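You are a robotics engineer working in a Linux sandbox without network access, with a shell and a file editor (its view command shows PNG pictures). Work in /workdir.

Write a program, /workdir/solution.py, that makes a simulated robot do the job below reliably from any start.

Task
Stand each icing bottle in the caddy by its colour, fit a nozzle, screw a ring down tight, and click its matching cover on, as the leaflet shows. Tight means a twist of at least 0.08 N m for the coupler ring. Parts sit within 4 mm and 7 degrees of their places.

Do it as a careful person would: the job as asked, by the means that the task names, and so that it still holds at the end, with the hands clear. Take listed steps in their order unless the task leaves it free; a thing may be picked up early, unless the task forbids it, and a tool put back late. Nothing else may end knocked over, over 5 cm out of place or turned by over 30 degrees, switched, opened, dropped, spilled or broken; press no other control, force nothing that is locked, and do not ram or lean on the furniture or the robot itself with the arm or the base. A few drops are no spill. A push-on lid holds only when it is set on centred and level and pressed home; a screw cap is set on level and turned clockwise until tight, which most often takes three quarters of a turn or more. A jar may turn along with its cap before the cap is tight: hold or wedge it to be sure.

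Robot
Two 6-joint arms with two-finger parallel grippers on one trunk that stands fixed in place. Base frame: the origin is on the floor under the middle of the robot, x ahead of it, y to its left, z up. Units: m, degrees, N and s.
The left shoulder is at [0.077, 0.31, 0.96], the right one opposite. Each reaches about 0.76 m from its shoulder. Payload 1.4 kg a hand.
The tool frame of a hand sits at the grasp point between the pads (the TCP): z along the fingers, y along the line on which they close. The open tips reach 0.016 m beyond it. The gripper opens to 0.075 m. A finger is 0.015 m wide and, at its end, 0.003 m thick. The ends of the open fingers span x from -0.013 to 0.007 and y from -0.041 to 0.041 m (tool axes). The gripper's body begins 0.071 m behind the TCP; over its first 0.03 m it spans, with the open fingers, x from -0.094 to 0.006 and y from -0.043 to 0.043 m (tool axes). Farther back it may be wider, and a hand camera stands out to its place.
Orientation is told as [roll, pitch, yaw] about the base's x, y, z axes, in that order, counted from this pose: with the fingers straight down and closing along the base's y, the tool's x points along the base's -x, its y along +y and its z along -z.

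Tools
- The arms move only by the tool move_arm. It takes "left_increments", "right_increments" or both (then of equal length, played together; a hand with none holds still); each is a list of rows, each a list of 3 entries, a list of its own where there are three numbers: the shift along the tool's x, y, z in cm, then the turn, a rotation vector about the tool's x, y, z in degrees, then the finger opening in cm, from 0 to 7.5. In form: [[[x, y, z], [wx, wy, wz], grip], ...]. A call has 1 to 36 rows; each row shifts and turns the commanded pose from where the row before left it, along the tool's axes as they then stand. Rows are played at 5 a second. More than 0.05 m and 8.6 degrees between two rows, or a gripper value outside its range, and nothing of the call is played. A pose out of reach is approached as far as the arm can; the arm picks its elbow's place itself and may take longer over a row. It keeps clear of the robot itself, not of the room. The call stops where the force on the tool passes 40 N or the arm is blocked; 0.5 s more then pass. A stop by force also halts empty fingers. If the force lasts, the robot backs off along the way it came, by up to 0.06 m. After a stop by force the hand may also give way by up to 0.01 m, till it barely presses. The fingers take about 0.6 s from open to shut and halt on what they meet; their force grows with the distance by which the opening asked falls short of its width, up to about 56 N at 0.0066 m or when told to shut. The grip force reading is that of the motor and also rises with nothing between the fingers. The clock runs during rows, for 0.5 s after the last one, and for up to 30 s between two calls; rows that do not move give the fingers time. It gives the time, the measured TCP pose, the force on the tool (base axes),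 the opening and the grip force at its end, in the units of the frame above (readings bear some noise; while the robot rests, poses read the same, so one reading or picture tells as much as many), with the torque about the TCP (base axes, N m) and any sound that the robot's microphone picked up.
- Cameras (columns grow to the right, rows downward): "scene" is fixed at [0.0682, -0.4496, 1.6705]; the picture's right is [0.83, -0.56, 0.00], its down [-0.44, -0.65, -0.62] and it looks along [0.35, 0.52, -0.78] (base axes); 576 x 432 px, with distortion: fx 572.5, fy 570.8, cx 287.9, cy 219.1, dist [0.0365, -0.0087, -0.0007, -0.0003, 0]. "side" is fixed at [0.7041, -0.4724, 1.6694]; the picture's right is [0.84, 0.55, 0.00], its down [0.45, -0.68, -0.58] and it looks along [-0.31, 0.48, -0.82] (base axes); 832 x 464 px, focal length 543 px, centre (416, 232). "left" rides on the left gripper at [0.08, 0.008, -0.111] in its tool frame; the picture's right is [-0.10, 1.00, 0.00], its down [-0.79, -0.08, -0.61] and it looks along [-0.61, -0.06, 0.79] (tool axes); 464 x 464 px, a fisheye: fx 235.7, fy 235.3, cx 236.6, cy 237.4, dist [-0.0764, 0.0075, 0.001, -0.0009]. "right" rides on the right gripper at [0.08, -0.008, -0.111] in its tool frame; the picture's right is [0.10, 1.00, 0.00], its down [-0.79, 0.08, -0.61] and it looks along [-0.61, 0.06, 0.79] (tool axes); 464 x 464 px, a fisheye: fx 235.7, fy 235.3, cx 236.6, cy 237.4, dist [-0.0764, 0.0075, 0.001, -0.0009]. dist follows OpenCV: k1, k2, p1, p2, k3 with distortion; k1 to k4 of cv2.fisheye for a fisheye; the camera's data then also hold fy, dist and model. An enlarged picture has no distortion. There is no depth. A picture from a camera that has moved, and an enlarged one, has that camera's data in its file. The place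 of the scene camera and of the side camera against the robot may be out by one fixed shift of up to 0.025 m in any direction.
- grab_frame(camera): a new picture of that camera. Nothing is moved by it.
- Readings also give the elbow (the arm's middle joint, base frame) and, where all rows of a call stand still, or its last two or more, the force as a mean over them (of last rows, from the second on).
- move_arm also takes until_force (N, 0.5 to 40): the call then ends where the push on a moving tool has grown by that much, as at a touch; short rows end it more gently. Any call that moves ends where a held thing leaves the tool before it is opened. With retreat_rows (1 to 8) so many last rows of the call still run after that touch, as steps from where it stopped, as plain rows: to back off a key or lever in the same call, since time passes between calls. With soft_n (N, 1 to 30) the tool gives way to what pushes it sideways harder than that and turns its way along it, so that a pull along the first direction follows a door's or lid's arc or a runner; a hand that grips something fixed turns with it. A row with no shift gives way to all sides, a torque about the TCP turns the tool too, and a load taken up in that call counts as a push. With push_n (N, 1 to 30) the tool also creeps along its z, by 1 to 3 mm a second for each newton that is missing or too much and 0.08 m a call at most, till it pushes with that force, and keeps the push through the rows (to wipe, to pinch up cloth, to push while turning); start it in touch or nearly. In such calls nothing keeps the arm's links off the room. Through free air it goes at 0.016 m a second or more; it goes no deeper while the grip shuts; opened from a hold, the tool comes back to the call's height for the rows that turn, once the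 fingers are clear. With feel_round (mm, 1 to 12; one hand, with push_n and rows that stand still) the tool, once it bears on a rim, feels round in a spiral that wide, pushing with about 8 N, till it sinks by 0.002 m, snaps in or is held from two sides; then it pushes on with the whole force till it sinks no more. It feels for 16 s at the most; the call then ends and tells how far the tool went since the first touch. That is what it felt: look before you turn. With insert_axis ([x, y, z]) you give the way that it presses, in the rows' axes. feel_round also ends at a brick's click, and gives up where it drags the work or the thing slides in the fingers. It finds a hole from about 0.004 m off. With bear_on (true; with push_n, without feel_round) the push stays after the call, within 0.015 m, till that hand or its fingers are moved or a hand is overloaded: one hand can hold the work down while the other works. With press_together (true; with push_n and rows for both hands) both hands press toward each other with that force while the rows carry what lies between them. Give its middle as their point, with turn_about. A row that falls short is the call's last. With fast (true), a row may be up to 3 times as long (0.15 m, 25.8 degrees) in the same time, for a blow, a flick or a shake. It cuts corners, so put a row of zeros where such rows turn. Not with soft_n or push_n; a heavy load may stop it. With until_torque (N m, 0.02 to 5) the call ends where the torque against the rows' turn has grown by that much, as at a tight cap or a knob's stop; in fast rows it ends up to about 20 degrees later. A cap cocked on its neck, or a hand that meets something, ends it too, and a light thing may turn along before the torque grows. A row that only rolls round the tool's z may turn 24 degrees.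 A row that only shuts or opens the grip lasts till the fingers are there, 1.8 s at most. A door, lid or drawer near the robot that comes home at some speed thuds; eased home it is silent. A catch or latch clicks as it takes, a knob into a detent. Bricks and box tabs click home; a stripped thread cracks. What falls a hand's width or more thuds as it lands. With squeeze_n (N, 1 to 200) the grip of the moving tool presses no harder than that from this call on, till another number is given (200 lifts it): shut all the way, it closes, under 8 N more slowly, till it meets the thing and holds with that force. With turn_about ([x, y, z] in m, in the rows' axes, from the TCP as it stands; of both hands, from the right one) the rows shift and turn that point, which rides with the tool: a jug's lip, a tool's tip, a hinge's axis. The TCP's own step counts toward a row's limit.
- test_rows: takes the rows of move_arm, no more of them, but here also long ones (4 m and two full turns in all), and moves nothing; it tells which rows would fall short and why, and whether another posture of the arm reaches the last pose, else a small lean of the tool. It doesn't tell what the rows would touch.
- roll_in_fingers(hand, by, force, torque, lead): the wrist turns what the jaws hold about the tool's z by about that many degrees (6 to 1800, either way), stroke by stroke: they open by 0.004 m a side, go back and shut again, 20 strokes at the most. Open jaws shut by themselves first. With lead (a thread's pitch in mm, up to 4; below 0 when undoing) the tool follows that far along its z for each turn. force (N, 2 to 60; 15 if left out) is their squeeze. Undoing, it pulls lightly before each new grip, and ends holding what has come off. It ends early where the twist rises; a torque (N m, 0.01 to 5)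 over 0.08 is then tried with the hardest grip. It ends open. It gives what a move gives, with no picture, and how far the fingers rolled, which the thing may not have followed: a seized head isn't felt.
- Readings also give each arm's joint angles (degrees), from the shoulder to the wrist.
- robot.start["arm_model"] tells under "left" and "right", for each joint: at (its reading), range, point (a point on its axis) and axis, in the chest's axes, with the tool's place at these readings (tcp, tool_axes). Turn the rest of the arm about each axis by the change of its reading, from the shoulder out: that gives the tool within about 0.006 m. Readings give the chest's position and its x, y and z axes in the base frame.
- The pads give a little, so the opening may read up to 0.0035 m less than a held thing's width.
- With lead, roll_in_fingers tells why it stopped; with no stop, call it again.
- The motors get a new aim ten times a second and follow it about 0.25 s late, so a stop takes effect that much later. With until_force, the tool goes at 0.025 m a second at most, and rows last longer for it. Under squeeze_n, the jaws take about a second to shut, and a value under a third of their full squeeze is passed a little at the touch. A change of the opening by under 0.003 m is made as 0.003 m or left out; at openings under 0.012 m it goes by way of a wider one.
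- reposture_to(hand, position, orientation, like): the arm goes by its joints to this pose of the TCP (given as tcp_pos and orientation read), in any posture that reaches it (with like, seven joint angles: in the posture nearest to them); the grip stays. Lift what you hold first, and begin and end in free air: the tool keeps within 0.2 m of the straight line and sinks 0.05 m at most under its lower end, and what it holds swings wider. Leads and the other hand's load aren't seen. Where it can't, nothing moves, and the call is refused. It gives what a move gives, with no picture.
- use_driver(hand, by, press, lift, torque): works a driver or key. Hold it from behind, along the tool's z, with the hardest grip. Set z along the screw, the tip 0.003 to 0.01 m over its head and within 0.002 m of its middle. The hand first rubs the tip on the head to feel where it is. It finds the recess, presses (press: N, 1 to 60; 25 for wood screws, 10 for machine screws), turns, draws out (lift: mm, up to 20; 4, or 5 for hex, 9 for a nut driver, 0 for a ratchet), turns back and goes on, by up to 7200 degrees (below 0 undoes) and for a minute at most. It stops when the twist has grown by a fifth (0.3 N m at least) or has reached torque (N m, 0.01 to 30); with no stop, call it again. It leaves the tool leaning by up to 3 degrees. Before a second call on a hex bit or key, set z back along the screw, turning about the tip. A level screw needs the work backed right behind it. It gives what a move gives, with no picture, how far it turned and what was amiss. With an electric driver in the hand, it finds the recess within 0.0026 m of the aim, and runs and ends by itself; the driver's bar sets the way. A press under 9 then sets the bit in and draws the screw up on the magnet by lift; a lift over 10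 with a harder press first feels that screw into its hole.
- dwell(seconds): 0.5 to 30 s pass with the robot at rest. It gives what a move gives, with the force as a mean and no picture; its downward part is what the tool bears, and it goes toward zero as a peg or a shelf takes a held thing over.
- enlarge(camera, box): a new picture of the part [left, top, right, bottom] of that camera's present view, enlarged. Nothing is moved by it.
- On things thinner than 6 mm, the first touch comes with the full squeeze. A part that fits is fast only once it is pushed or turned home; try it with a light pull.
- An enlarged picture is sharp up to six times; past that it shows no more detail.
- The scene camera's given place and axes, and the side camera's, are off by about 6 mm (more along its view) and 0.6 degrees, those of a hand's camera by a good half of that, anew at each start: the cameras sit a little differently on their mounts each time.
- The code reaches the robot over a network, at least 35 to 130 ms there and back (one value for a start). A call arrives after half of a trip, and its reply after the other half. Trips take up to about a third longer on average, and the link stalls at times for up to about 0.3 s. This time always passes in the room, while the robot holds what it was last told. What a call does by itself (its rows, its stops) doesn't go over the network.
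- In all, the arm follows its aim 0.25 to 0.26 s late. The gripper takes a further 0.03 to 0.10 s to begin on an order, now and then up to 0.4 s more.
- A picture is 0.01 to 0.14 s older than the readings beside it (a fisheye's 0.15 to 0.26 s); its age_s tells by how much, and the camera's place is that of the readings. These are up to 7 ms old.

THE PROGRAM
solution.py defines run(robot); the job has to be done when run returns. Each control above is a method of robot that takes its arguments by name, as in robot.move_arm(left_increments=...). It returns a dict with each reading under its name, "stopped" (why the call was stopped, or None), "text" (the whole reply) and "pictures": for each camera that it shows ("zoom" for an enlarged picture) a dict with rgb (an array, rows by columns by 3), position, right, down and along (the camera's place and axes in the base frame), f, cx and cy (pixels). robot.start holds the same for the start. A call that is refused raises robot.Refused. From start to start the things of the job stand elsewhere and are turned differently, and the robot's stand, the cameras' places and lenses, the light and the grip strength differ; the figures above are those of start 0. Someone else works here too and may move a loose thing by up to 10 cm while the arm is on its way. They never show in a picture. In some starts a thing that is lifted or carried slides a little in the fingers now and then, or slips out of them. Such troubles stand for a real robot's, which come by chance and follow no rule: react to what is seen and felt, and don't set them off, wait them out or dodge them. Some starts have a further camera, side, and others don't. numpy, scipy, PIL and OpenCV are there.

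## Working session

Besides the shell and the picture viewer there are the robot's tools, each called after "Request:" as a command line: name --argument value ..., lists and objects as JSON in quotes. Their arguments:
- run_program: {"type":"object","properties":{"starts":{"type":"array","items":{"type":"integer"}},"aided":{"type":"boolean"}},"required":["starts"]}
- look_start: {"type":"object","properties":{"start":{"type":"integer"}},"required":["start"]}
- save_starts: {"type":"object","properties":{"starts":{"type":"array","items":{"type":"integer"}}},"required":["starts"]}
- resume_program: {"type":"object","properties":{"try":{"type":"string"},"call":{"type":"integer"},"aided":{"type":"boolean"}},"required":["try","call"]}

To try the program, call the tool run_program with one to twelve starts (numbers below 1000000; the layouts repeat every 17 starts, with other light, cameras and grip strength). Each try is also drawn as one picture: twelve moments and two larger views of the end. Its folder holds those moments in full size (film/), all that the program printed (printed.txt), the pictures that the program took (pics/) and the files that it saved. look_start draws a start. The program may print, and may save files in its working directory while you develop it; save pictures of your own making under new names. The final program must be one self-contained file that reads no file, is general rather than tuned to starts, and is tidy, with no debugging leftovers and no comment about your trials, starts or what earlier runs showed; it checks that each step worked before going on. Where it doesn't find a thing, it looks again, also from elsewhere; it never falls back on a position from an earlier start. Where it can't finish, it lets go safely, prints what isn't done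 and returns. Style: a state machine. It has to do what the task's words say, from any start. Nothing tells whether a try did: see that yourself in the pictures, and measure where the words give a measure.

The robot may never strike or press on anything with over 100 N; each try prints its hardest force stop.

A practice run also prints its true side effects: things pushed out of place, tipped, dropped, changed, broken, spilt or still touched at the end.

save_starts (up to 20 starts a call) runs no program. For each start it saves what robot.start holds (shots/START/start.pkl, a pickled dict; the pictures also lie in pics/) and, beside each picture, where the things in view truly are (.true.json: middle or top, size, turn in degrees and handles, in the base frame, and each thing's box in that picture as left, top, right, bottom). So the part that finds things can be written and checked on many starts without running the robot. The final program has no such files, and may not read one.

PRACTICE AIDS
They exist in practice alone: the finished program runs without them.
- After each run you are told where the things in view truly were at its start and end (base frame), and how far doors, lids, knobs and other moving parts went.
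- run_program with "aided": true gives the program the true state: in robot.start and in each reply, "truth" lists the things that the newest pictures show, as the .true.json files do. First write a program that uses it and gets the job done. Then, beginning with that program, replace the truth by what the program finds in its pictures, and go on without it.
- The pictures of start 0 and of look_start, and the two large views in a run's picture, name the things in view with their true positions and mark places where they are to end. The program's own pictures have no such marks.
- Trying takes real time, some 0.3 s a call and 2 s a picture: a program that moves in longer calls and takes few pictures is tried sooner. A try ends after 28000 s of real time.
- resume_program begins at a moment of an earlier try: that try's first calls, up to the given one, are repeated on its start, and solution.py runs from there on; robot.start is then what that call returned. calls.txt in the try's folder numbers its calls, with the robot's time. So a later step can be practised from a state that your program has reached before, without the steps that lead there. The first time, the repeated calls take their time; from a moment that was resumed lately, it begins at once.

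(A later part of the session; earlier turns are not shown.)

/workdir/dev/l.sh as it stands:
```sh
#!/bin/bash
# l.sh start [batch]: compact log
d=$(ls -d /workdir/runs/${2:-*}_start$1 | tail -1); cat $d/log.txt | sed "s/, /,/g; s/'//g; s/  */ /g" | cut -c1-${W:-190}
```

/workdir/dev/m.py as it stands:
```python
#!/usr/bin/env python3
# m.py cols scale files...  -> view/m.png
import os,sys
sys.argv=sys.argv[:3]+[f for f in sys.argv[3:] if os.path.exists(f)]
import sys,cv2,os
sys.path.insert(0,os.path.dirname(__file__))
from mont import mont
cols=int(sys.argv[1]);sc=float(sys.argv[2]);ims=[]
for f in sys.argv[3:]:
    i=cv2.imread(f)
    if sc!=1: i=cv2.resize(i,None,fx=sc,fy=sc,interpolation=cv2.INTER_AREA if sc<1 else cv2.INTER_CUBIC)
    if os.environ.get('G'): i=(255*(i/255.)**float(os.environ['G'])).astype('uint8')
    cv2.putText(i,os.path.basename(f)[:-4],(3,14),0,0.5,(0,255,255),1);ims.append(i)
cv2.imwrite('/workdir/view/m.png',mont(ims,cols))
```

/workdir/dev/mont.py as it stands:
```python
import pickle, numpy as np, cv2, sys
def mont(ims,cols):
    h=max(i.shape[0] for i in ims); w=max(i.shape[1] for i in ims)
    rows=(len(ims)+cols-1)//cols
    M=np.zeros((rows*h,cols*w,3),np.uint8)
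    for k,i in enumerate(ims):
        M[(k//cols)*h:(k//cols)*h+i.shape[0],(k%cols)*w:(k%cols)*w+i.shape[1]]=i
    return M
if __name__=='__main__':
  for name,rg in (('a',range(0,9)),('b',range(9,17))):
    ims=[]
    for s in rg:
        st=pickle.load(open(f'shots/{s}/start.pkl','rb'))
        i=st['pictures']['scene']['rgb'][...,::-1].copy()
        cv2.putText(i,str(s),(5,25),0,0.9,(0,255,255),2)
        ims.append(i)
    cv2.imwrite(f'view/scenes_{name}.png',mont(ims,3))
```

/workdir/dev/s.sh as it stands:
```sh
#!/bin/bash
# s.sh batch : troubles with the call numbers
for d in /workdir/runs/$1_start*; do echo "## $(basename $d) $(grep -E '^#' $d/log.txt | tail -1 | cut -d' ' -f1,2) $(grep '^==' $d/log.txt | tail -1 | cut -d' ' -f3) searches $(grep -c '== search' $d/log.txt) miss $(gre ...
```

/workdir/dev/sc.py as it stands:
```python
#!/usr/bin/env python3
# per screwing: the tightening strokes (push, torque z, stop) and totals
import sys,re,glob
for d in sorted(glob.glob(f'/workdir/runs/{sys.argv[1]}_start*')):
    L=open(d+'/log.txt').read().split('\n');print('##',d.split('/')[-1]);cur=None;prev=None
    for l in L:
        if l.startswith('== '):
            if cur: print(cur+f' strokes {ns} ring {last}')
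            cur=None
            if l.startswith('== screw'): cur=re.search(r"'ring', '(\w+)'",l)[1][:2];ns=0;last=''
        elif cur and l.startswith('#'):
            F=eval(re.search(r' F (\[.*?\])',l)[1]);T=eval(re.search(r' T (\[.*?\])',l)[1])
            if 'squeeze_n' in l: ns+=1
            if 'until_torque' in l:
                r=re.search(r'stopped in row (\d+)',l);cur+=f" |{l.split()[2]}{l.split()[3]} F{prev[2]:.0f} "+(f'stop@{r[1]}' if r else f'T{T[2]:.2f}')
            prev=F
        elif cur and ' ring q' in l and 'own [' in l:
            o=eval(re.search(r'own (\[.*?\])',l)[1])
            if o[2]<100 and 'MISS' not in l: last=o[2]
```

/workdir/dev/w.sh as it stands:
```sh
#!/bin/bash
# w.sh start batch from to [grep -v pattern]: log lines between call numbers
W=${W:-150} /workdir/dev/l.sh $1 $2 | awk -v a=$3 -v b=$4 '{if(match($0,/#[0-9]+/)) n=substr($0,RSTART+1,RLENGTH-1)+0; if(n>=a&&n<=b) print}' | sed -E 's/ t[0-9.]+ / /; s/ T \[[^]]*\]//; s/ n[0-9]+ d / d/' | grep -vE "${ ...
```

Request:
run_program --starts '[108,112,115,117]' --aided true

```text
start 108: the program ran to its end; ended at 2247 s after 1754 calls; force stops 0; side effects: none; picture: runs/025_start108/film.png
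truly, at the start (base frame, m): bottle caddy middle [0.612, -0.049, 0.754], turned -85.0 degrees; pink icing bottle middle [0.445, 0.134, 0.787], turned -55.0 degrees; piping nozzle middle [0.413, -0.244, 0.76], turned -92.0 degrees; yellow icing bottle middle [0.515, 0.173, 0.787], turned 25.0 degrees; piping nozzle middle [0.464, -0.247, 0.76], turned -92.0 degrees; green icing bottle middle [0.419, -0.029, 0.787], turned -94.0 degrees; piping nozzle middle [0.515, -0.249, 0.76], turned -92.0 degrees; blue icing bottle middle [0.623, 0.228, 0.787], turned -109.0 degrees; piping nozzle middle [0.566, -0.251, 0.76], turned -92.0 degrees; coupler ring middle [0.411, -0.294, 0.752], turned -92.0 degrees; pink nozzle cover middle [0.511, -0.348, 0.754], turned -92.0 degrees; coupler ring middle [0.462, -0.296, 0.752], turned -92.0 degrees; yellow nozzle cover middle [0.409, -0.344, 0.754], turned -92.0 degrees; coupler ring middle [0.513, -0.299, 0.752], turned -92.0 degrees; green nozzle cover middle [0.562, -0.351, 0.754], turned -92.0 degrees; coupler ring middle [0.564, -0.301, 0.752], turned -92.0 degrees
truly, at the end (base frame, m): bottle caddy middle [0.602, -0.048, 0.754], turned -83.0 degrees; pink icing bottle middle [0.589, 0.051, 0.795], turned -75.0 degrees; piping nozzle middle [0.588, 0.052, 0.848], turned -76.0 degrees; yellow icing bottle middle [0.597, -0.017, 0.795], turned -11.0 degrees; piping nozzle middle [0.615, -0.147, 0.848], turned -106.0 degrees; green icing bottle middle [0.606, -0.082, 0.795], turned -130.0 degrees; piping nozzle middle [0.605, -0.082, 0.848], turned -99.0 degrees; blue icing bottle middle [0.615, -0.147, 0.795], turned 176.0 degrees; piping nozzle middle [0.597, -0.017, 0.848], turned -56.0 degrees; coupler ring middle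 [0.615, -0.147, 0.83], turned 78.0 degrees; pink nozzle cover middle [0.588, 0.052, 0.863], turned -50.0 degrees; coupler ring middle [0.606, -0.082, 0.83], turned 82.0 degrees; yellow nozzle cover middle [0.597, -0.017, 0.863], turned -57.0 degrees; coupler ring middle [0.589, 0.051, 0.83], turned 103.0 degrees; green nozzle cover middle [0.605, -0.082, 0.863], turned -65.0 degrees; coupler ring middle [0.597, -0.017, 0.83], turned 113.0 degrees
All four bottles are fitted.

start 112: the program ran to its end; ended at 2109 s after 1609 calls; force stops 0; side effects: none; picture: runs/025_start112/film.png
truly, at the start (base frame, m): bottle caddy middle [0.538, 0.096, 0.754], turned -86.0 degrees; pink icing bottle middle [0.503, 0.374, 0.787], turned 27.0 degrees; piping nozzle middle [0.424, -0.115, 0.76], turned -94.0 degrees; yellow icing bottle middle [0.503, 0.294, 0.787], turned 175.0 degrees; piping nozzle middle [0.475, -0.118, 0.76], turned -94.0 degrees; green icing bottle middle [0.43, 0.369, 0.787], turned -98.0 degrees; piping nozzle middle [0.525, -0.121, 0.76], turned -94.0 degrees; blue icing bottle middle [0.517, 0.498, 0.787], turned -26.0 degrees; piping nozzle middle [0.576, -0.125, 0.76], turned -94.0 degrees; coupler ring middle [0.42, -0.164, 0.752], turned -94.0 degrees; pink nozzle cover middle [0.519, -0.221, 0.754], turned -94.0 degrees; coupler ring middle [0.471, -0.168, 0.752], turned -94.0 degrees; yellow nozzle cover middle [0.417, -0.214, 0.754], turned -94.0 degrees; coupler ring middle [0.522, -0.171, 0.752], turned -94.0 degrees; green nozzle cover middle [0.57, -0.224, 0.754], turned -94.0 degrees; coupler ring middle [0.573, -0.174, 0.752], turned -94.0 degrees
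truly, at the end (base frame, m): bottle caddy middle [0.54, 0.098, 0.754], turned -86.0 degrees; pink icing bottle middle [0.534, 0.197, 0.795], turned -49.0 degrees; piping nozzle middle [0.546, -0.002, 0.848], turned -103.0 degrees; yellow icing bottle middle [0.537, 0.132, 0.795], turned 108.0 degrees; piping nozzle middle [0.537, 0.132, 0.848], turned -110.0 degrees; green icing bottle middle [0.542, 0.064, 0.795], turned -154.0 degrees; piping nozzle middle [0.534, 0.197, 0.848], turned -116.0 degrees; blue icing bottle middle [0.546, -0.002, 0.795], turned -97.0 degrees; piping nozzle middle [0.542, 0.064, 0.848], turned -58.0 degrees; coupler ring middle [0.546, -0.002, 0.83], turned 77.0 degrees; pink nozzle cover middle [0.534, 0.197, 0.863], turned -23.0 degrees; coupler ring middle [0.537, 0.132, 0.83], turned 68.0 degrees; yellow nozzle cover middle [0.537, 0.132, 0.863], turned -62.0 degrees; coupler ring middle [0.534, 0.197, 0.83], turned 61.0 degrees; green nozzle cover middle [0.542, 0.064, 0.863], turned -66.0 degrees; coupler ring middle [0.542, 0.064, 0.83], turned 75.0 degrees
All four bottles are fitted.

start 115: the program ran to its end; ended at 1793 s after 1322 calls; force stops 0; side effects: none; picture: runs/025_start115/film.png
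truly, at the start (base frame, m): bottle caddy middle [0.401, -0.05, 0.754], turned -79.0 degrees; pink icing bottle middle [0.318, 0.202, 0.787], turned -137.0 degrees; piping nozzle middle [0.33, -0.274, 0.76], turned -94.0 degrees; yellow icing bottle middle [0.43, 0.133, 0.787], turned -124.0 degrees; piping nozzle middle [0.381, -0.278, 0.76], turned -94.0 degrees; green icing bottle middle [0.288, 0.135, 0.787], turned -162.0 degrees; piping nozzle middle [0.432, -0.282, 0.76], turned -94.0 degrees; blue icing bottle middle [0.432, 0.292, 0.787], turned 21.0 degrees; piping nozzle middle [0.483, -0.286, 0.76], turned -94.0 degrees; coupler ring middle [0.327, -0.324, 0.752], turned -94.0 degrees; pink nozzle cover middle [0.425, -0.382, 0.754], turned -94.0 degrees; coupler ring middle [0.377, -0.328, 0.752], turned -94.0 degrees; yellow nozzle cover middle [0.323, -0.374, 0.754], turned -94.0 degrees; coupler ring middle [0.428, -0.332, 0.752], turned -94.0 degrees; green nozzle cover middle [0.475, -0.385, 0.754], turned -94.0 degrees; coupler ring middle [0.479, -0.335, 0.752], turned -94.0 degrees
truly, at the end (base frame, m): bottle caddy middle [0.399, -0.049, 0.754], turned -80.0 degrees; pink icing bottle middle [0.382, 0.049, 0.795], turned 154.0 degrees; piping nozzle middle [0.418, -0.146, 0.848], turned -134.0 degrees; yellow icing bottle middle [0.394, -0.016, 0.795], turned 167.0 degrees; piping nozzle middle [0.404, -0.082, 0.848], turned -120.0 degrees; green icing bottle middle [0.404, -0.082, 0.795], turned 131.0 degrees; piping nozzle middle [0.394, -0.015, 0.848], turned -98.0 degrees; blue icing bottle middle [0.418, -0.146, 0.795], turned -86.0 degrees; piping nozzle middle [0.383, 0.049, 0.848], turned -99.0 degrees; coupler ring middle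 [0.418, -0.146, 0.83], turned 60.0 degrees; pink nozzle cover middle [0.383, 0.049, 0.863], turned -31.0 degrees; coupler ring middle [0.404, -0.082, 0.83], turned 69.0 degrees; yellow nozzle cover middle [0.394, -0.015, 0.863], turned -34.0 degrees; coupler ring middle [0.394, -0.016, 0.83], turned 82.0 degrees; green nozzle cover middle [0.404, -0.082, 0.863], turned -49.0 degrees; coupler ring middle [0.382, 0.049, 0.83], turned 88.0 degrees
All four bottles are fitted.

start 117: the program ran to its end; ended at 890 s after 736 calls; force stops 0; side effects: none; picture: runs/025_start117/film.png
truly, at the start (base frame, m): bottle caddy middle [0.513, 0.039, 0.754], turned -95.0 degrees; pink icing bottle middle [0.49, 0.313, 0.787], turned -46.0 degrees; piping nozzle middle [0.321, -0.183, 0.76], turned -78.0 degrees; yellow icing bottle middle [0.476, 0.251, 0.787], turned -176.0 degrees; piping nozzle middle [0.371, -0.173, 0.76], turned -78.0 degrees; green icing bottle middle [0.393, 0.329, 0.787], turned 22.0 degrees; piping nozzle middle [0.421, -0.162, 0.76], turned -78.0 degrees; blue icing bottle middle [0.604, 0.463, 0.787], turned 160.0 degrees; piping nozzle middle [0.471, -0.152, 0.76], turned -78.0 degrees; coupler ring middle [0.332, -0.232, 0.752], turned -78.0 degrees; pink nozzle cover middle [0.442, -0.26, 0.754], turned -78.0 degrees; coupler ring middle [0.382, -0.222, 0.752], turned -78.0 degrees; yellow nozzle cover middle [0.342, -0.281, 0.754], turned -78.0 degrees; coupler ring middle [0.432, -0.211, 0.752], turned -78.0 degrees; green nozzle cover middle [0.492, -0.25, 0.754], turned -78.0 degrees; coupler ring middle [0.481, -0.201, 0.752], turned -78.0 degrees
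truly, at the end (base frame, m): bottle caddy middle [0.513, 0.039, 0.754], turned -95.0 degrees; pink icing bottle middle [0.522, 0.137, 0.795], turned -65.0 degrees; piping nozzle middle [0.321, -0.183, 0.76], turned -78.0 degrees; yellow icing bottle middle [0.517, 0.073, 0.795], turned 164.0 degrees; piping nozzle middle [0.371, -0.173, 0.76], turned -78.0 degrees; green icing bottle middle [0.511, 0.005, 0.795], turned -1.0 degrees; piping nozzle middle [0.421, -0.162, 0.76], turned -78.0 degrees; blue icing bottle middle [0.506, -0.059, 0.795], turned 119.0 degrees; piping nozzle middle [0.571, 0.036, 0.747], turned -58.0 degrees; coupler ring middle [0.332, -0.232, 0.752], turned -78.0 degrees; pink nozzle cover middle [0.442, -0.26, 0.754], turned -78.0 degrees; coupler ring middle [0.382, -0.222, 0.752], turned -78.0 degrees; yellow nozzle cover middle [0.342, -0.281, 0.754], turned -78.0 degrees; coupler ring middle [0.432, -0.211, 0.752], turned -78.0 degrees; green nozzle cover middle [0.492, -0.25, 0.754], turned -78.0 degrees; coupler ring middle [0.481, -0.201, 0.752], turned -78.0 degrees
```

```bash
cd /workdir; dev/s.sh 025; python3 dev/sc.py 025 | cut -c1-150; for s in 108 112 115; do grep REL runs/025_start$s/log.txt | awk '{for(i=3;i<=NF;i+=3){a[$i]=a[$i]" "$(i+1)}} END{for(k in a) print k, a[k]}'; done
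```

```text
## 025_start108 #1754 t2246.7 real3903 searches 4 miss 6
   #327  fetch: the nozzle is not where it was
   #1754  All four bottles are fitted.
## 025_start112 #1609 t2108.9 real3560 searches 2 miss 3
   #236  lower: the blue bottle is held up 17 mm over its place
   #343  carry: things have moved where the nozzle is to go
   #451  lower: a pose is out of the left arm's reach
   #800  lower: the ring is held up 4 mm over its place
   #1609  All four bottles are fitted.
## 025_start115 #1322 t1792.6 real2725 searches 2 miss 6
   #1322  All four bottles are fitted.
## 025_start117 #733 t888.6 real1175 searches 4 miss 1
   #261  lower: the nozzle is held up 10 mm over its place
   #282  lower: the nozzle is held up 9 mm over its place
   #303  lower: the nozzle is held up 10 mm over its place
   #324  lower: the nozzle is held up 10 mm over its place
   #344  lower: the nozzle is held up 10 mm over its place
   #365  lower: the nozzle is held up 10 mm over its place
   #386  lower: the nozzle is held up 10 mm over its place
   #407  lower: the nozzle is held up 10 mm over its place
   #544  fetch: the nozzle is not where it was
## 025_start108
ye |rn9 F26 stop@3 |rn9 F26 stop@2 |rn7 F25 stop@4 strokes 18 ring 73.6
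pi |ln13 F26 stop@3 |ln13 F27 stop@3 |ln7 F29 stop@4 strokes 13 ring 73.3
gr |rn13 F27 stop@3 |rn13 F27 stop@3 |rn7 F26 stop@3 strokes 13 ring 73.4
bl |rn15 F27 stop@10 |rn15 F26 stop@3 |rn7 F26 stop@4 strokes 11 ring 73.5
## 025_start112
pi |ln18 F28 stop@12 |ln18 F27 stop@3 |ln7 F27 T0.19 strokes 10 ring 73.6
ye |ln18 F28 stop@11 |ln18 F27 stop@3 |ln7 F27 T0.22 strokes 10 ring 73.3
gr |ln15 F28 stop@12 |ln15 F28 stop@2 |ln7 F27 stop@5 strokes 11 ring 73.3
bl |rn16 F26 stop@13 |rn16 F25 stop@2 |rn7 F26 stop@3 strokes 11 ring 73.4
## 025_start115
pi |ln18 F27 stop@11 |ln18 F27 stop@3 |ln7 F26 T0.24 strokes 10 ring 73.6
ye |ln18 F28 stop@11 |ln18 F27 stop@3 |ln7 F27 T0.28 strokes 10 ring 73.5
gr |rn18 F27 stop@11 |rn18 F26 stop@3 |rn7 F26 T0.25 strokes 10 ring 73.1
bl |rn18 F26 stop@11 |rn18 F26 stop@3 |rn7 F26 T0.20 strokes 10 ring 73.4
## 025_start117
ye  -56 -116 126 9 -109 132 13 -105 144 132 124
gr  31 -57 127 -51 132 -47 -142 -148
pi  -2 -91 90 -88 94 -84 -173 176 178 176 178
bl  81 -21 132 -75 76 -85 -98
ye  139 20 142 -94 27 -36 -40
gr  49 -57 94 -112 42 -131
pi  -70 173 -63 58 -180 111 109
bl  -6 -108 45 -158 -6 173
ye  94 -24 98 -140 -17 -85
gr  117 0 121 -114 8 -62
pi  114 -6 117 -121 2 -65 -67
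bl  -33 -152 -29 96 -140 147 145
```

View /workdir/runs/025_start117/film.png

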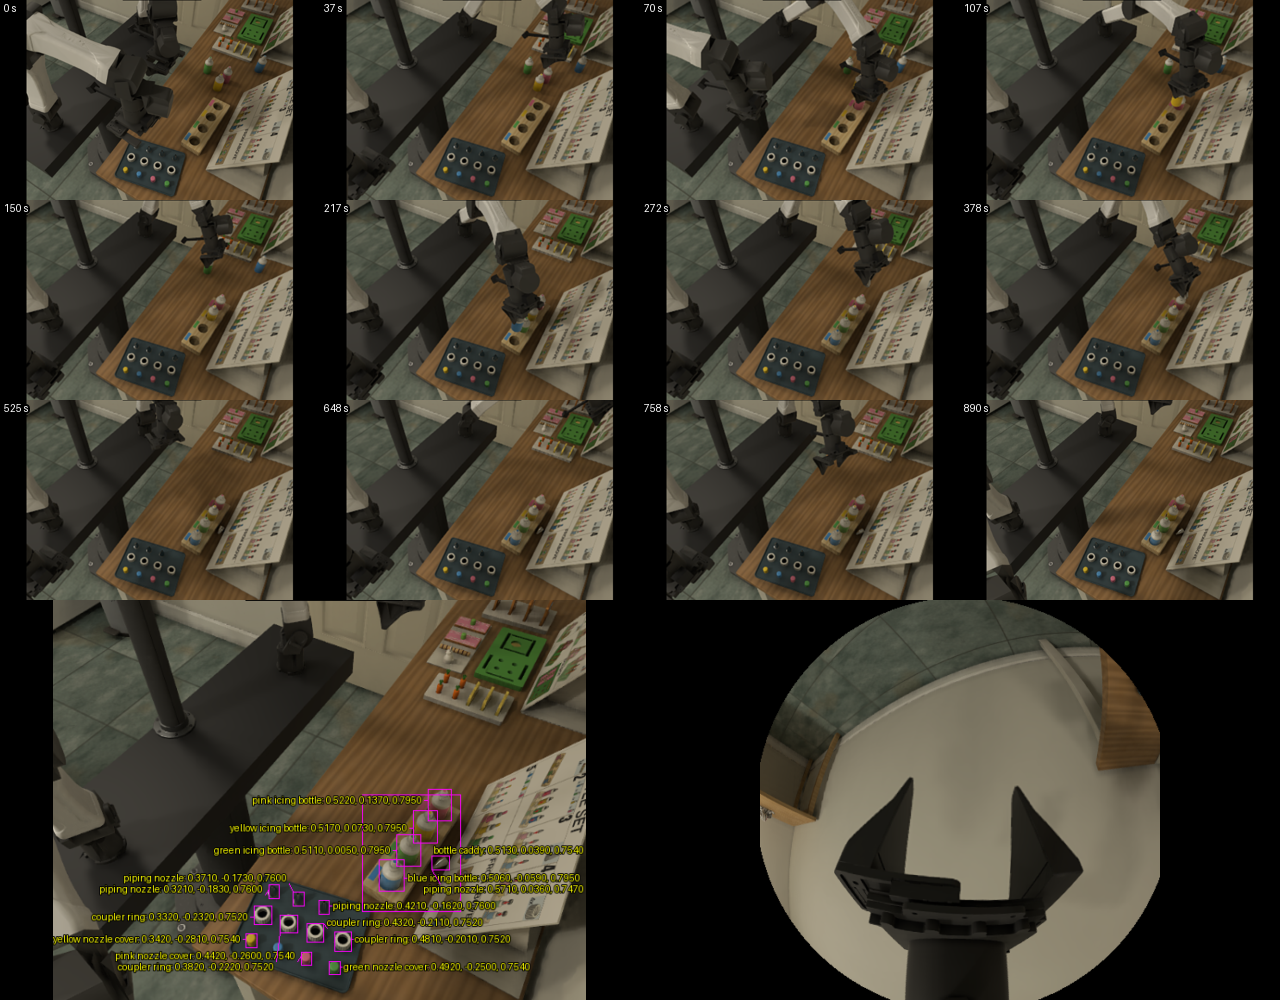

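```bash
cd /workdir; W=170 dev/w.sh 117 025 222 285 'caddy|leaflet|ring q|cover q' | cut -c1-140
```

```text
 seel#222 blue bottle q0.90 sh0.29 d[1.5,0.5,0.7] 0.2 own [99.0,-0.6,8.1] lean 1.1 ERR[5,2,0] 
 seel#222 nozzle q0.87/0.87 sh0.87 d[-2.5,-2.3,0.5] 1.2 own [378.3,-169.8,745.1] lean 0.0 ERR[7,3,1] 
 seel#222 nozzle q0.74/0.75 sh1.00 d[-0.3,-0.5,0.0] 1.3 own [428.3,-159.1,744.9] lean 0.2 ERR[7,3,1] 
 seel#222 nozzle q0.70/0.70 sh1.00 d[1.0,-1.4,-1.9] 0.7 own [478.2,-148.6,744.6] lean 0.2 ERR[7,3,1] 
#223 r n2 [249.6,-460.1,941.1] F [3.2,-2.3,1.2] o 14.7 0.0 lag [-0.4,-0.0,1.0]
#224 l n8 [462.2,-130.0,787.8] F [0.2,0.6,0.0] o 32.1 0.1 lag [1.1,0.4,-0.4]
 seel#226 nozzle q0.89 sh1.00 d[1.6,-0.5,0.1] 1.6 own [478.2,-148.6,744.6] lean 0.2 ERR[7,3,1] 
 seer#227 nozzle q0.73/0.73 sh1.00 d[0.7,-1.4,-1.1] 1.0 own [378.5,-169.5,744.8] lean 0.1 ERR[7,3,1] 
 seer#227 nozzle q0.72/0.76 sh1.00 d[-0.1,-0.4,-0.3] 0.8 own [428.4,-159.0,744.9] lean 0.3 ERR[7,3,1] 
 seer#227 nozzle q0.77/0.78 sh1.00 d[0.3,0.2,-0.3] 0.9 own [478.2,-148.6,744.6] lean 0.2 ERR[7,3,1] 
#228 l n2 [465.8,-134.9,783.2] F [-5.6,5.4,1.1] o 32.1 0.1 lag [0.7,-0.4,2.7]
#229 l n2 [468.8,-138.5,773.9] F [-6.1,6.3,1.4] o 32.1 0.0 lag [0.0,-0.1,0.5]
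#230 l n2 [474.0,-144.3,767.3] F [2.1,-2.5,0.8] o 32.1 0.1 lag [1.5,-1.8,0.9]
#231 l n2 [476.9,-146.9,759.6] F [-2.7,1.6,0.3] o 32.1 0.1 lag [0.8,-0.4,0.4]
 seel#233 nozzle q0.78/0.79 sh1.00 d[1.5,-0.9,-1.2] 1.0 own [478.4,-148.6,744.5] lean 0.3 ERR[7,3,1] 
 seer#234 nozzle q0.73/0.73 sh1.00 d[-0.0,-0.2,0.3] 1.0 own [378.5,-169.6,745.0] lean 0.2 ERR[7,3,1] 
 seer#234 nozzle q0.65/0.63 sh1.00 d[1.5,1.8,-1.8] 0.8 own [428.4,-159.1,744.9] lean 0.3 ERR[7,3,1] 
 seer#234 nozzle q0.80/0.82 sh0.36 d[-0.3,-0.4,0.4] 0.2 own [478.3,-148.6,744.5] lean 0.3 ERR[7,3,1] 
#235 l n1 [477.4,-147.6,757.4] F [-5.5,5.5,1.7] o 32.1 0.0 lag [0.2,-0.1,0.2]
#236 l n1 [479.0,-149.6,755.6] F [-8.5,9.9,1.6] o 32.1 0.0 lag [0.7,-1.0,0.5]
#237 l n1 [478.6,-148.9,754.7] F [1.4,-2.0,-0.1] o 32.1 0.0 lag [0.3,-0.3,-0.4]
#238 l n2 {squeeze_n: 14} [477.7,-148.3,753.4] F [-0.2,0.1,0.6] o 16.7 10.2 lag [-0.7,0.4,-1.5]
#239 l n4 [476.7,-148.2,770.7] F [-0.2,0.0,-2.8] o 16.7 10.5 lag [-1.0,0.0,-4.6]
 seel#241 nozzle* q0.70/0.70/0.62 sh0.65 d[0.1,0.3,1.3] 0.6 own [2.8,0.1,18.8] lean 0.8 ERR[4,7,2] 
 seer#242 nozzle q0.75/0.75 sh0.89 d[1.4,2.1,-1.9] 0.6 own [378.5,-169.6,745.1] lean 0.2 ERR[7,3,1] 
 seer#242 nozzle q0.70/0.72 sh1.00 d[2.1,2.3,-2.1] 1.0 own [428.4,-159.1,744.9] lean 0.4 ERR[7,3,1] 
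 seer#242 nozzle* q0.38 sh0.25 d[3.6,4.4,-3.2] 0.6 own [2.6,0.1,19.1] lean 0.7 HIDDEN
== carry real302 (nozzle,pink) nozzle 
#243 r n1 [250.5,-460.4,959.4] F [-4.3,1.9,-2.8] o 14.7 0.1 lag [0.4,-0.4,-0.6]
#244 l n17 [527.7,144.6,910.9] F [5.9,-1.0,0.4] o 16.7 11.3 lag [-1.5,1.9,-1.7]
 seel#246 nozzle* q0.50/0.55/0.54 sh0.67 d[0.5,-0.2,-0.2] 0.2 own [2.6,0.1,19.1] lean 1.7 ERR[2,5,2] 
 seel#246 pink bottle q0.77/0.80 sh0.69 d[-0.7,-0.1,1.0] 0.4 own [-100.0,1.1,8.6] lean 1.2 ERR[6,4,-1] 
 seel#246 yellow bottle q0.73/0.75 sh0.67 d[-1.7,1.3,2.1] 0.1 own [-33.9,1.4,8.7] lean 1.1 ERR[7,3,0] 
 seel#246 green bottle q0.63/0.67 sh0.69 d[-1.7,2.0,2.1] 0.9 own [33.2,1.4,8.8] lean 0.9 ERR[8,4,0] 
 seel#246 blue bottle q0.64/0.67 sh0.64 d[-0.2,0.4,0.8] 0.3 own [98.7,-0.1,8.3] lean 1.4 ERR[6,3,0] 
#247 r n11 [250.6,-217.4,940.6] F [3.6,1.0,1.6] o 14.7 0.0 lag [0.6,0.4,0.5]
== lower real314 (nozzle,pink) nozzle (left,tilt,36.3,yaw,-18.6,2.0) 
#248 l n5 [527.9,143.2,865.2] F [-0.3,0.6,1.2] o 16.7 10.1 lag [-0.7,0.7,1.9]
 seel#250 nozzle* q0.62/0.63/0.69 sh0.62 d[-0.3,0.2,0.2] 0.2 own [2.5,0.2,19.1] lean 1.2 ERR[2,5,0] 
 seel#250 pink bottle q0.75/0.75 sh0.66 d[-1.6,-0.1,1.4] 0.7 own [-100.0,1.1,8.7] lean 1.1 ERR[6,4,-1] 
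 seel#250 yellow bottle q0.77/0.81 sh0.65 d[-0.3,-0.5,-0.5] 0.7 own [-33.9,1.4,8.7] lean 1.0 ERR[7,3,0] 
 seer#251 pink bottle q0.84/0.86 sh0.64 d[10.9,11.0,-7.5] 0.3 own [-100.1,1.1,8.7] lean 1.1 ERR[6,4,0] 
 seer#251 yellow bottle q0.86/0.78 sh0.64 d[3.0,2.7,-2.1] 0.2 own [-33.9,1.3,8.7] lean 1.0 ERR[7,3,0] 
#252 l n1 [528.1,141.3,860.7] F [-2.7,1.5,1.7] o 16.7 10.9 lag [-0.7,-0.7,0.5]
#253 l n1 [528.6,141.8,857.8] F [3.7,-0.6,0.9] o 16.7 10.8 lag [-0.2,-0.2,0.4]
#254 l n1 [528.5,141.8,855.6] F [0.1,1.1,2.4] o 16.7 10.7 lag [-0.3,-0.3,1.3]
 seel#256 nozzle* q0.66/0.64/0.61 sh0.63 d[-0.3,0.2,0.2] 0.1 own [2.6,0.2,19.0] lean 1.0 ERR[3,6,0] 
 seel#256 pink bottle q0.83/0.83 sh0.60 d[-0.3,0.7,0.9] 0.5 own [-100.1,1.2,8.7] lean 1.0 ERR[6,4,0] 
 seel#256 yellow bottle q0.78/0.79 sh0.45 d[0.9,-1.0,-1.0] 0.2 own [-33.9,1.3,8.7] lean 1.0 ERR[7,3,0] 
 seer#257 pink bottle q0.85/0.86 sh0.62 d[8.6,8.6,-5.8] 0.2 own [-100.1,1.2,8.7] lean 1.0 ERR[6,4,0] 
 seer#257 yellow bottle q0.86/0.81 sh0.65 d[3.2,2.8,-2.2] 0.2 own [-33.9,1.3,8.7] lean 1.0 ERR[7,3,0] 
#258 l n1 [528.9,141.7,850.9] F [0.0,0.2,3.3] o 16.7 10.0 lag [0.0,-0.3,-0.5]
#259 l n1 [529.3,141.4,849.1] F [-5.1,3.6,2.6] o 16.7 10.2 lag [0.4,-0.7,0.8]
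#260 l n1 [532.5,140.7,849.1] F [0.4,-0.5,5.1] o 16.7 10.2 lag [3.6,-1.4,3.5]
#261 l n1 [532.7,140.4,849.8] F [0.6,-0.9,-0.8] o 16.7 11.0 lag [3.8,-1.7,0.6]
PRINT lower: the nozzle is held up 10 mm over its place
== recover real332 (nozzle,pink) nozzle 
#262 l n1 [533.9,139.7,849.7] F [5.7,-1.8,1.2] o 16.7 9.9 lag [1.1,-0.6,-0.2]
== carry real333 (nozzle,pink) nozzle 
#263 r n10 [249.3,-459.0,960.7] F [-3.5,2.9,-3.3] o 14.7 0.1 lag [-0.7,0.8,0.7]
#264 l n5 [529.6,142.1,909.4] F [0.3,-0.2,-2.1] o 16.2 9.6 lag [0.8,0.1,-2.7]
 seel#266 nozzle* q0.59/0.60/0.59 sh0.66 d[-0.8,0.3,0.0] 7.8 own [4.0,0.3,18.5] lean 8.4 ERR[4,6,1] 
 seel#266 pink bottle q0.73/0.75 sh0.68 d[-0.1,-0.0,0.2] 0.1 own [-100.1,1.2,8.7] lean 1.0 ERR[6,4,0] 
 seel#266 yellow bottle q0.77/0.74 sh0.68 d[-0.8,0.9,1.2] 0.4 own [-33.9,1.3,8.7] lean 1.0 ERR[7,3,0] 
 seel#266 green bottle q0.73/0.61 sh0.69 d[-1.8,2.3,2.4] 0.7 own [33.2,1.4,8.8] lean 0.8 ERR[8,4,0] 
 seel#266 blue bottle q0.67/0.70 sh0.64 d[0.1,0.2,0.5] 0.6 own [98.8,0.1,8.4] lean 1.4 ERR[6,3,0] 
#267 r n11 [249.9,-218.3,940.6] F [3.0,1.2,1.2] o 14.7 0.1 lag [-0.0,-0.2,0.6]
== lower real346 (nozzle,pink) nozzle (left,tilt,36.1,yaw,-18.6,2.0) 
#268 l n5 [529.4,143.0,865.5] F [0.5,-0.3,1.5] o 16.2 8.9 lag [0.2,0.8,1.5]
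 seel#270 nozzle* q0.49/0.57/0.57 sh0.64 d[-3.1,1.3,0.5] 2.8 own [4.4,0.3,18.4] lean 3.7 ERR[4,7,0] 
 seel#270 pink bottle q0.64/0.74 sh0.65 d[1.0,0.6,-0.5] 0.1 own [-100.1,1.2,8.7] lean 1.0 ERR[6,4,0] 
 seel#270 yellow bottle q0.77/0.78 sh0.65 d[0.5,-0.4,-0.2] 0.2 own [-33.9,1.3,8.7] lean 0.9 ERR[7,3,0] 
 seer#271 pink bottle q0.87/0.86 sh0.64 d[9.7,9.9,-6.7] 0.3 own [-100.1,1.1,8.7] lean 1.0 ERR[6,4,0] 
 seer#271 yellow bottle q0.81/0.76 sh0.64 d[2.1,1.8,-1.4] 0.3 own [-33.9,1.3,8.7] lean 0.9 ERR[7,3,0] 
#272 l n1 [528.1,143.1,858.4] F [6.5,-3.0,-0.7] o 16.2 9.1 lag [-1.1,0.8,-2.4]
#273 l n1 [529.0,142.4,858.3] F [0.3,-0.3,2.5] o 16.2 8.7 lag [-0.2,0.1,0.4]
#274 l n1 [529.2,142.3,856.5] F [-0.1,-0.7,2.5] o 16.2 9.2 lag [0.0,0.2,1.6]
 seel#276 nozzle* q0.50/0.61/0.62 sh0.64 d[-3.9,1.6,0.6] 0.9 own [4.6,0.4,18.2] lean 1.6 ERR[3,6,0] 
 seel#276 pink bottle q0.76/0.77 sh0.64 d[1.5,-0.1,-1.0] 0.5 own [-100.1,1.2,8.7] lean 1.0 ERR[6,4,0] 
 seel#276 yellow bottle q0.69/0.72 sh0.43 d[0.7,-0.7,-0.3] 1.1 own [-33.9,1.3,8.7] lean 0.9 ERR[7,3,0] 
 seer#277 pink bottle q0.90 sh0.64 d[9.0,9.1,-6.0] 0.2 own [-100.1,1.1,8.7] lean 1.0 ERR[6,4,0] 
 seer#277 yellow bottle q0.81/0.74 sh0.65 d[3.4,2.9,-2.3] 0.3 own [-33.9,1.3,8.7] lean 0.9 ERR[7,3,0] 
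#278 l n1 [529.1,141.4,851.6] F [-5.1,2.2,1.4] o 16.2 8.9 lag [-0.2,-0.6,-0.2]
#279 l n1 [530.4,141.2,850.1] F [0.0,0.8,2.4] o 16.2 9.5 lag [0.9,-0.9,1.2]
#280 l n1 [532.9,140.7,849.9] F [-2.8,0.9,3.7] o 16.2 9.2 lag [3.4,-1.4,3.8]
#281 l n1 [534.9,140.2,849.3] F [-2.8,0.7,5.1] o 16.4 9.0 lag [5.4,-1.8,6.1]
#282 l n1 [533.5,140.5,850.3] F [0.0,0.2,-2.2] o 16.2 8.9 lag [4.0,-1.5,0.8]
PRINT lower: the nozzle is held up 9 mm over its place
== recover real368 (nozzle,pink) nozzle 
#283 l n1 [534.3,140.5,850.8] F [-4.1,0.8,0.2] o 16.2 8.9 lag [0.8,0.0,0.5]
== carry real369 (nozzle,pink) nozzle 
#284 r n10 [249.9,-460.4,959.7] F [-4.1,3.5,-3.0] o 14.7 0.1 lag [-0.1,-0.5,-0.3]
#285 l n5 [530.9,141.8,910.9] F [0.8,-0.1,-2.1] o 16.2 9.1 lag [1.4,-0.4,-1.2]
```

```bash
cd /workdir; d=runs/025_start117/dbg; python3 dev/m.py 4 0.7 $d/0233.jpg $d/0241.jpg $d/0242.jpg $d/0250.jpg $d/0256.jpg $d/0257.jpg $d/0276.jpg $d/0277.jpg
```

```text
(no output)
```

View /workdir/view/m.png

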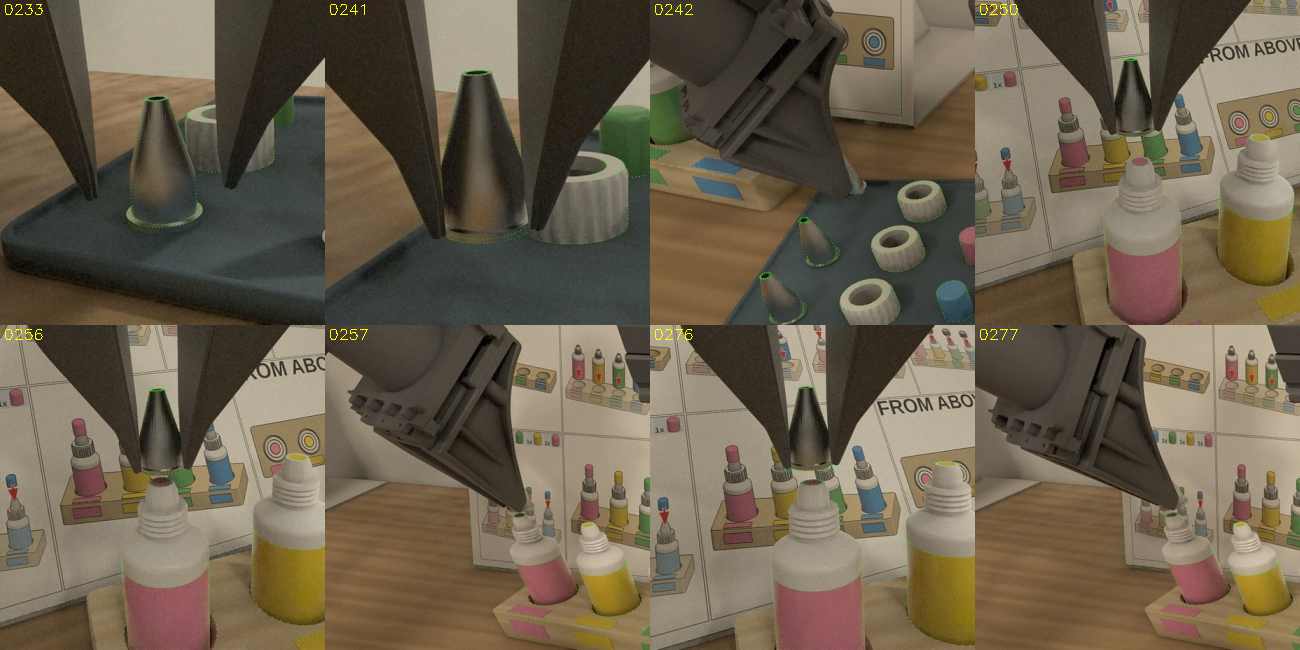

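```bash
cd /workdir; cat dev/rp.py; cat dev/ins.py; python3 dev/ins.py 025 | head -40
```

```text
# offline vision replay: for n,job,arm,pic in replay(run, ck_number, upto)
import sys,os,glob,json,pickle,re,subprocess,importlib.util,numpy as np,cv2
os.environ['LOGTO']=os.environ.get('LOGTO','/tmp/rp.log');os.environ['CK']='0'
src=''.join(open(f).read() for f in sorted(glob.glob('/workdir/src/*.py'))+['/workdir/dev/debug.py'])
open('/tmp/sol_dev.py','w').write(src);sys.path.insert(0,'/tmp');import sol_dev as S
_M={}
def pic_data(run,n):
    if run not in _M:
        a=sorted(int(x[:4]) for x in os.listdir(run+'/dbg'));b=sorted((x for x in os.listdir(run+'/pics') if x.endswith('.json') and 'true' not in x and not x.startswith('000')),key=lambda x:int(x.split('_')[0]))
        _M[run]=dict(zip(a,b))
    if n not in _M[run]: return None
    f=[run+'/pics/'+_M[run][n]]
    d=json.load(open(f[0]));d['rgb']=cv2.imread(f[0][:-4]+'png')[...,::-1].copy();return d
_C={}
def replay(run,n0,upto,state=None):
    run=glob.glob(f'/workdir/runs/{run}')[0]
    if run not in _C:
        op={int(m[1]):float(m[2])/1e3 for m in re.finditer(r'^#(\d+) .* o ([\d.]+) ',open(run+'/log.txt').read(),re.M)}
        _C[run]=({r[0]:r for r in pickle.load(open(run+'/rec.pkl','rb'))},op)
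    rec,op=_C[run]
    job=S.load(object(),glob.glob(f'{run}/ck/{n0:04d}_{state or "*"}.ck')[0]);w=job.world
    for n in range(n0+1,upto+1):
        if n in rec:
            r=rec[n];a=getattr(w,r[1]);a.model.moved(r[2]-a.q);a.q=r[2];a.read=S.Pose(r[5],r[6]);w.link.state[r[1]+'_opening']=op.get(n,a.opening)
            continue
        d=pic_data(run,n)
        if d is None: continue
        p=S.Picture(d);a=min(w.arms,key=lambda a:np.linalg.norm(a.camera.p-p.given.p));a.read=p.given@a.model.mount.inverse()
        p.n=n;p.draw=(255*(p.rgb[...,::-1]/255.)**.7).astype(np.uint8).copy()
        yield n,job,a,p
def cks(run,state):
    return [int(os.path.basename(f)[:4]) for f in sorted(glob.glob(f'/workdir/runs/{run}/ck/*_{state}.ck'))]
#!/usr/bin/env python3
# per lowering: tilt, opening, ERR(part)-ERR(carrier) in radial/lateral/z at last look, spotter quality, outcome
import sys,re,glob,numpy as np
for d in sorted(glob.glob(f'/workdir/runs/{sys.argv[1]}_start*')):
    L=open(d+'/log.txt').read().split('\n');print('##',d.split('/')[-1])
    for i,l in enumerate(L):
        if not l.startswith('== lower') or 'SPOT' in l: continue
        m=re.search(r"\('(\w+)', '(\w+)'\).*\('(\w+)', 'tilt', ([-\d.]+), 'yaw', ([-\d.]+)",l);shape,col,side,tilt,yaw=m.groups()
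        if len(sys.argv)>2 and shape not in sys.argv[2]: continue
        pe=ce=None;q={'l':[],'r':[]};out='';op='';n=''
        for k in L[i+1:]:
            if k.startswith('PRINT'): out=k[6:]
            if k.startswith('== ') and not k.startswith(('== release','== inspect','== press')): break
            if k.startswith('== release'): op=op or 'x';done=True
            if k.startswith('#') and not op: op=re.search(r' o ([\d.]+)',k)[1];n=k.split()[0]
            e=re.search(r'ERR\[(.*?)\]',k)
            if '* q' in k:
                q[k[6]].append(re.search(r' q([\d./]+)',k)[1].split('/')[0][1:]+('h' if 'HIDDEN' in k else 'm' if 'MISS' in k else ''))
                if e: pe=np.array(eval(e[1]));ce_at=ce
            if e and (f'{col} bottle q' in k if shape!='bottle' else 'caddy q' in k): ce=np.array(eval(e[1]))
        y=np.radians(float(yaw));r=''
        if pe is not None and ce is not None: v=pe-ce;r=f'rad {v[0]*np.cos(y)+v[1]*np.sin(y):+.0f} lat {-v[0]*np.sin(y)+v[1]*np.cos(y):+.0f} z {v[2]:+d}'
        o='lr'.replace(side[0],'')
        print(n,shape[:4],col[:2],side[0],'t'+str(round(float(tilt))),'o'+op,r,'own',''.join(q[side[0]]),'spot',''.join(q[o]),out[:60])
## 025_start108
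#62 bott pi l t38 o36.9 rad +1 lat +0 z +2 own .62.78 spot .83.85 
#112 bott ye r t42 o36.9 rad +1 lat +0 z +2 own .74.82 spot .72.67 
#165 bott gr r t32 o36.9 rad +1 lat -0 z +1 own .81.89 spot .69.62 
#256 bott bl r t32 o36.9 rad +1 lat +1 z +1 own .63.75 spot .83.74 
#366 nozz ye l t42 o16.3 rad +0 lat -1 z +0 own .60.62 spot .51.64 
#415 nozz gr r t37 o16.3 rad -0 lat -1 z +0 own .64.65 spot .48.59 
#468 nozz bl r t31 o16.3 rad +0 lat +0 z +1 own .69.32 spot .51.48 
#519 nozz pi l t42 o16.3 rad +1 lat +0 z -1 own .62.63 spot .55.40 
#566 ring ye r t42 o27.7 rad +0 lat +1 z -1 own .70.70.96 spot .77.77.84 
#881 ring pi l t42 o28.5 rad -0 lat +1 z -2 own .68.80.93 spot .74.66.92 
#1105 ring gr r t37 o28.5 rad +0 lat +0 z -1 own .88.90.97 spot .81.74.80 
#1320 ring bl r t31 o28.5 rad -0 lat -1 z -1 own .97.96.93 spot .76.77.88 
#1558 cove pi l t42 o16.3 rad +0 lat -1 z +1 own .70.82 spot .73.46 
#1613 cove ye r t37 o16.0 rad +2 lat -1 z -1 own .73.69 spot .87.72 
#1667 cove gr r t37 o16.3 rad +0 lat +0 z +0 own .75.75 spot .92.92 
#1719 cove bl r t32 o16.0  own .74.73 spot .89.93 
## 025_start112
#70 bott pi l t17 o36.9 rad +1 lat +1 z +1 own .81.85 spot .79.88 
#119 bott ye l t16 o36.9 rad +1 lat +0 z +1 own .80.86 spot .80.82 
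#170 bott gr l t25 o36.9 rad +2 lat +1 z -1 own .68.68 spot .72.80 
#221 bott bl l t32 o36.9 rad -0 lat +10 z +0 own .97.59 spot .56.70 lower: the blue bottle is held up 17 mm over its place
#243 bott bl l t31 o36.9 rad +1 lat +1 z +2 own .93.66 spot .65.85 
#298 nozz pi l t36 o16.7 rad -1 lat -0 z +0 own .62.62 spot .63.41 
#393 nozz gr l t22 o16.4 rad +0 lat +1 z +0 own .74.75 spot .56.51 
#445 nozz bl l t30 o16.4 rad -4 lat +1 z +1 own .70.73 spot .44.42 lower: a pose is out of the left arm's reach
#502 nozz ye l t15 o16.4 rad +1 lat +0 z -1 own .80.82 spot .55.53 
#555 nozz bl l t30 o16.4 rad +0 lat +0 z +0 own .71.69 spot .58.36h 
#604 ring pi l t42 o27.9 rad +0 lat +0 z -1 own .69.81.94 spot .63.64.88 
#774 ring ye l t37 o27.9 rad +0 lat -1 z -1 own .89.93.92 spot .60h.65.75 lower: the ring is held up 4 mm over its place
#807 ring ye l t37 o27.9 rad -1 lat -1 z -1 own .91.96.95 spot .68.76.77 
#980 ring gr r t38 o27.9 rad +1 lat +0 z -1 own .76.92.93 spot .91.91.98 
#1154 ring bl l t31 o27.9 rad -0 lat -1 z +0 own .95.93.89 spot .85.67.00 
#1360 cove ye l t37 o16.1 rad -0 lat +1 z +1 own .88.65 spot .37h 
#1421 cove gr r t43 o16.1 rad -1 lat -1 z -1 own .77.63 spot .00.92 
#1481 cove bl r t32 o16.1  own .79.73 spot .00.00 
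#1582 cove pi l t17 o16.1 rad +0 lat -2 z +0 own .70.71 spot .79.87 
## 025_start115
#47 bott pi l t17 o36.9 rad +2 lat +3 z +1 own .91.93 spot .94.92 
#96 bott ye l t17 o36.6 rad +2 lat +2 z +1 own .82.87 spot .97.96 
```

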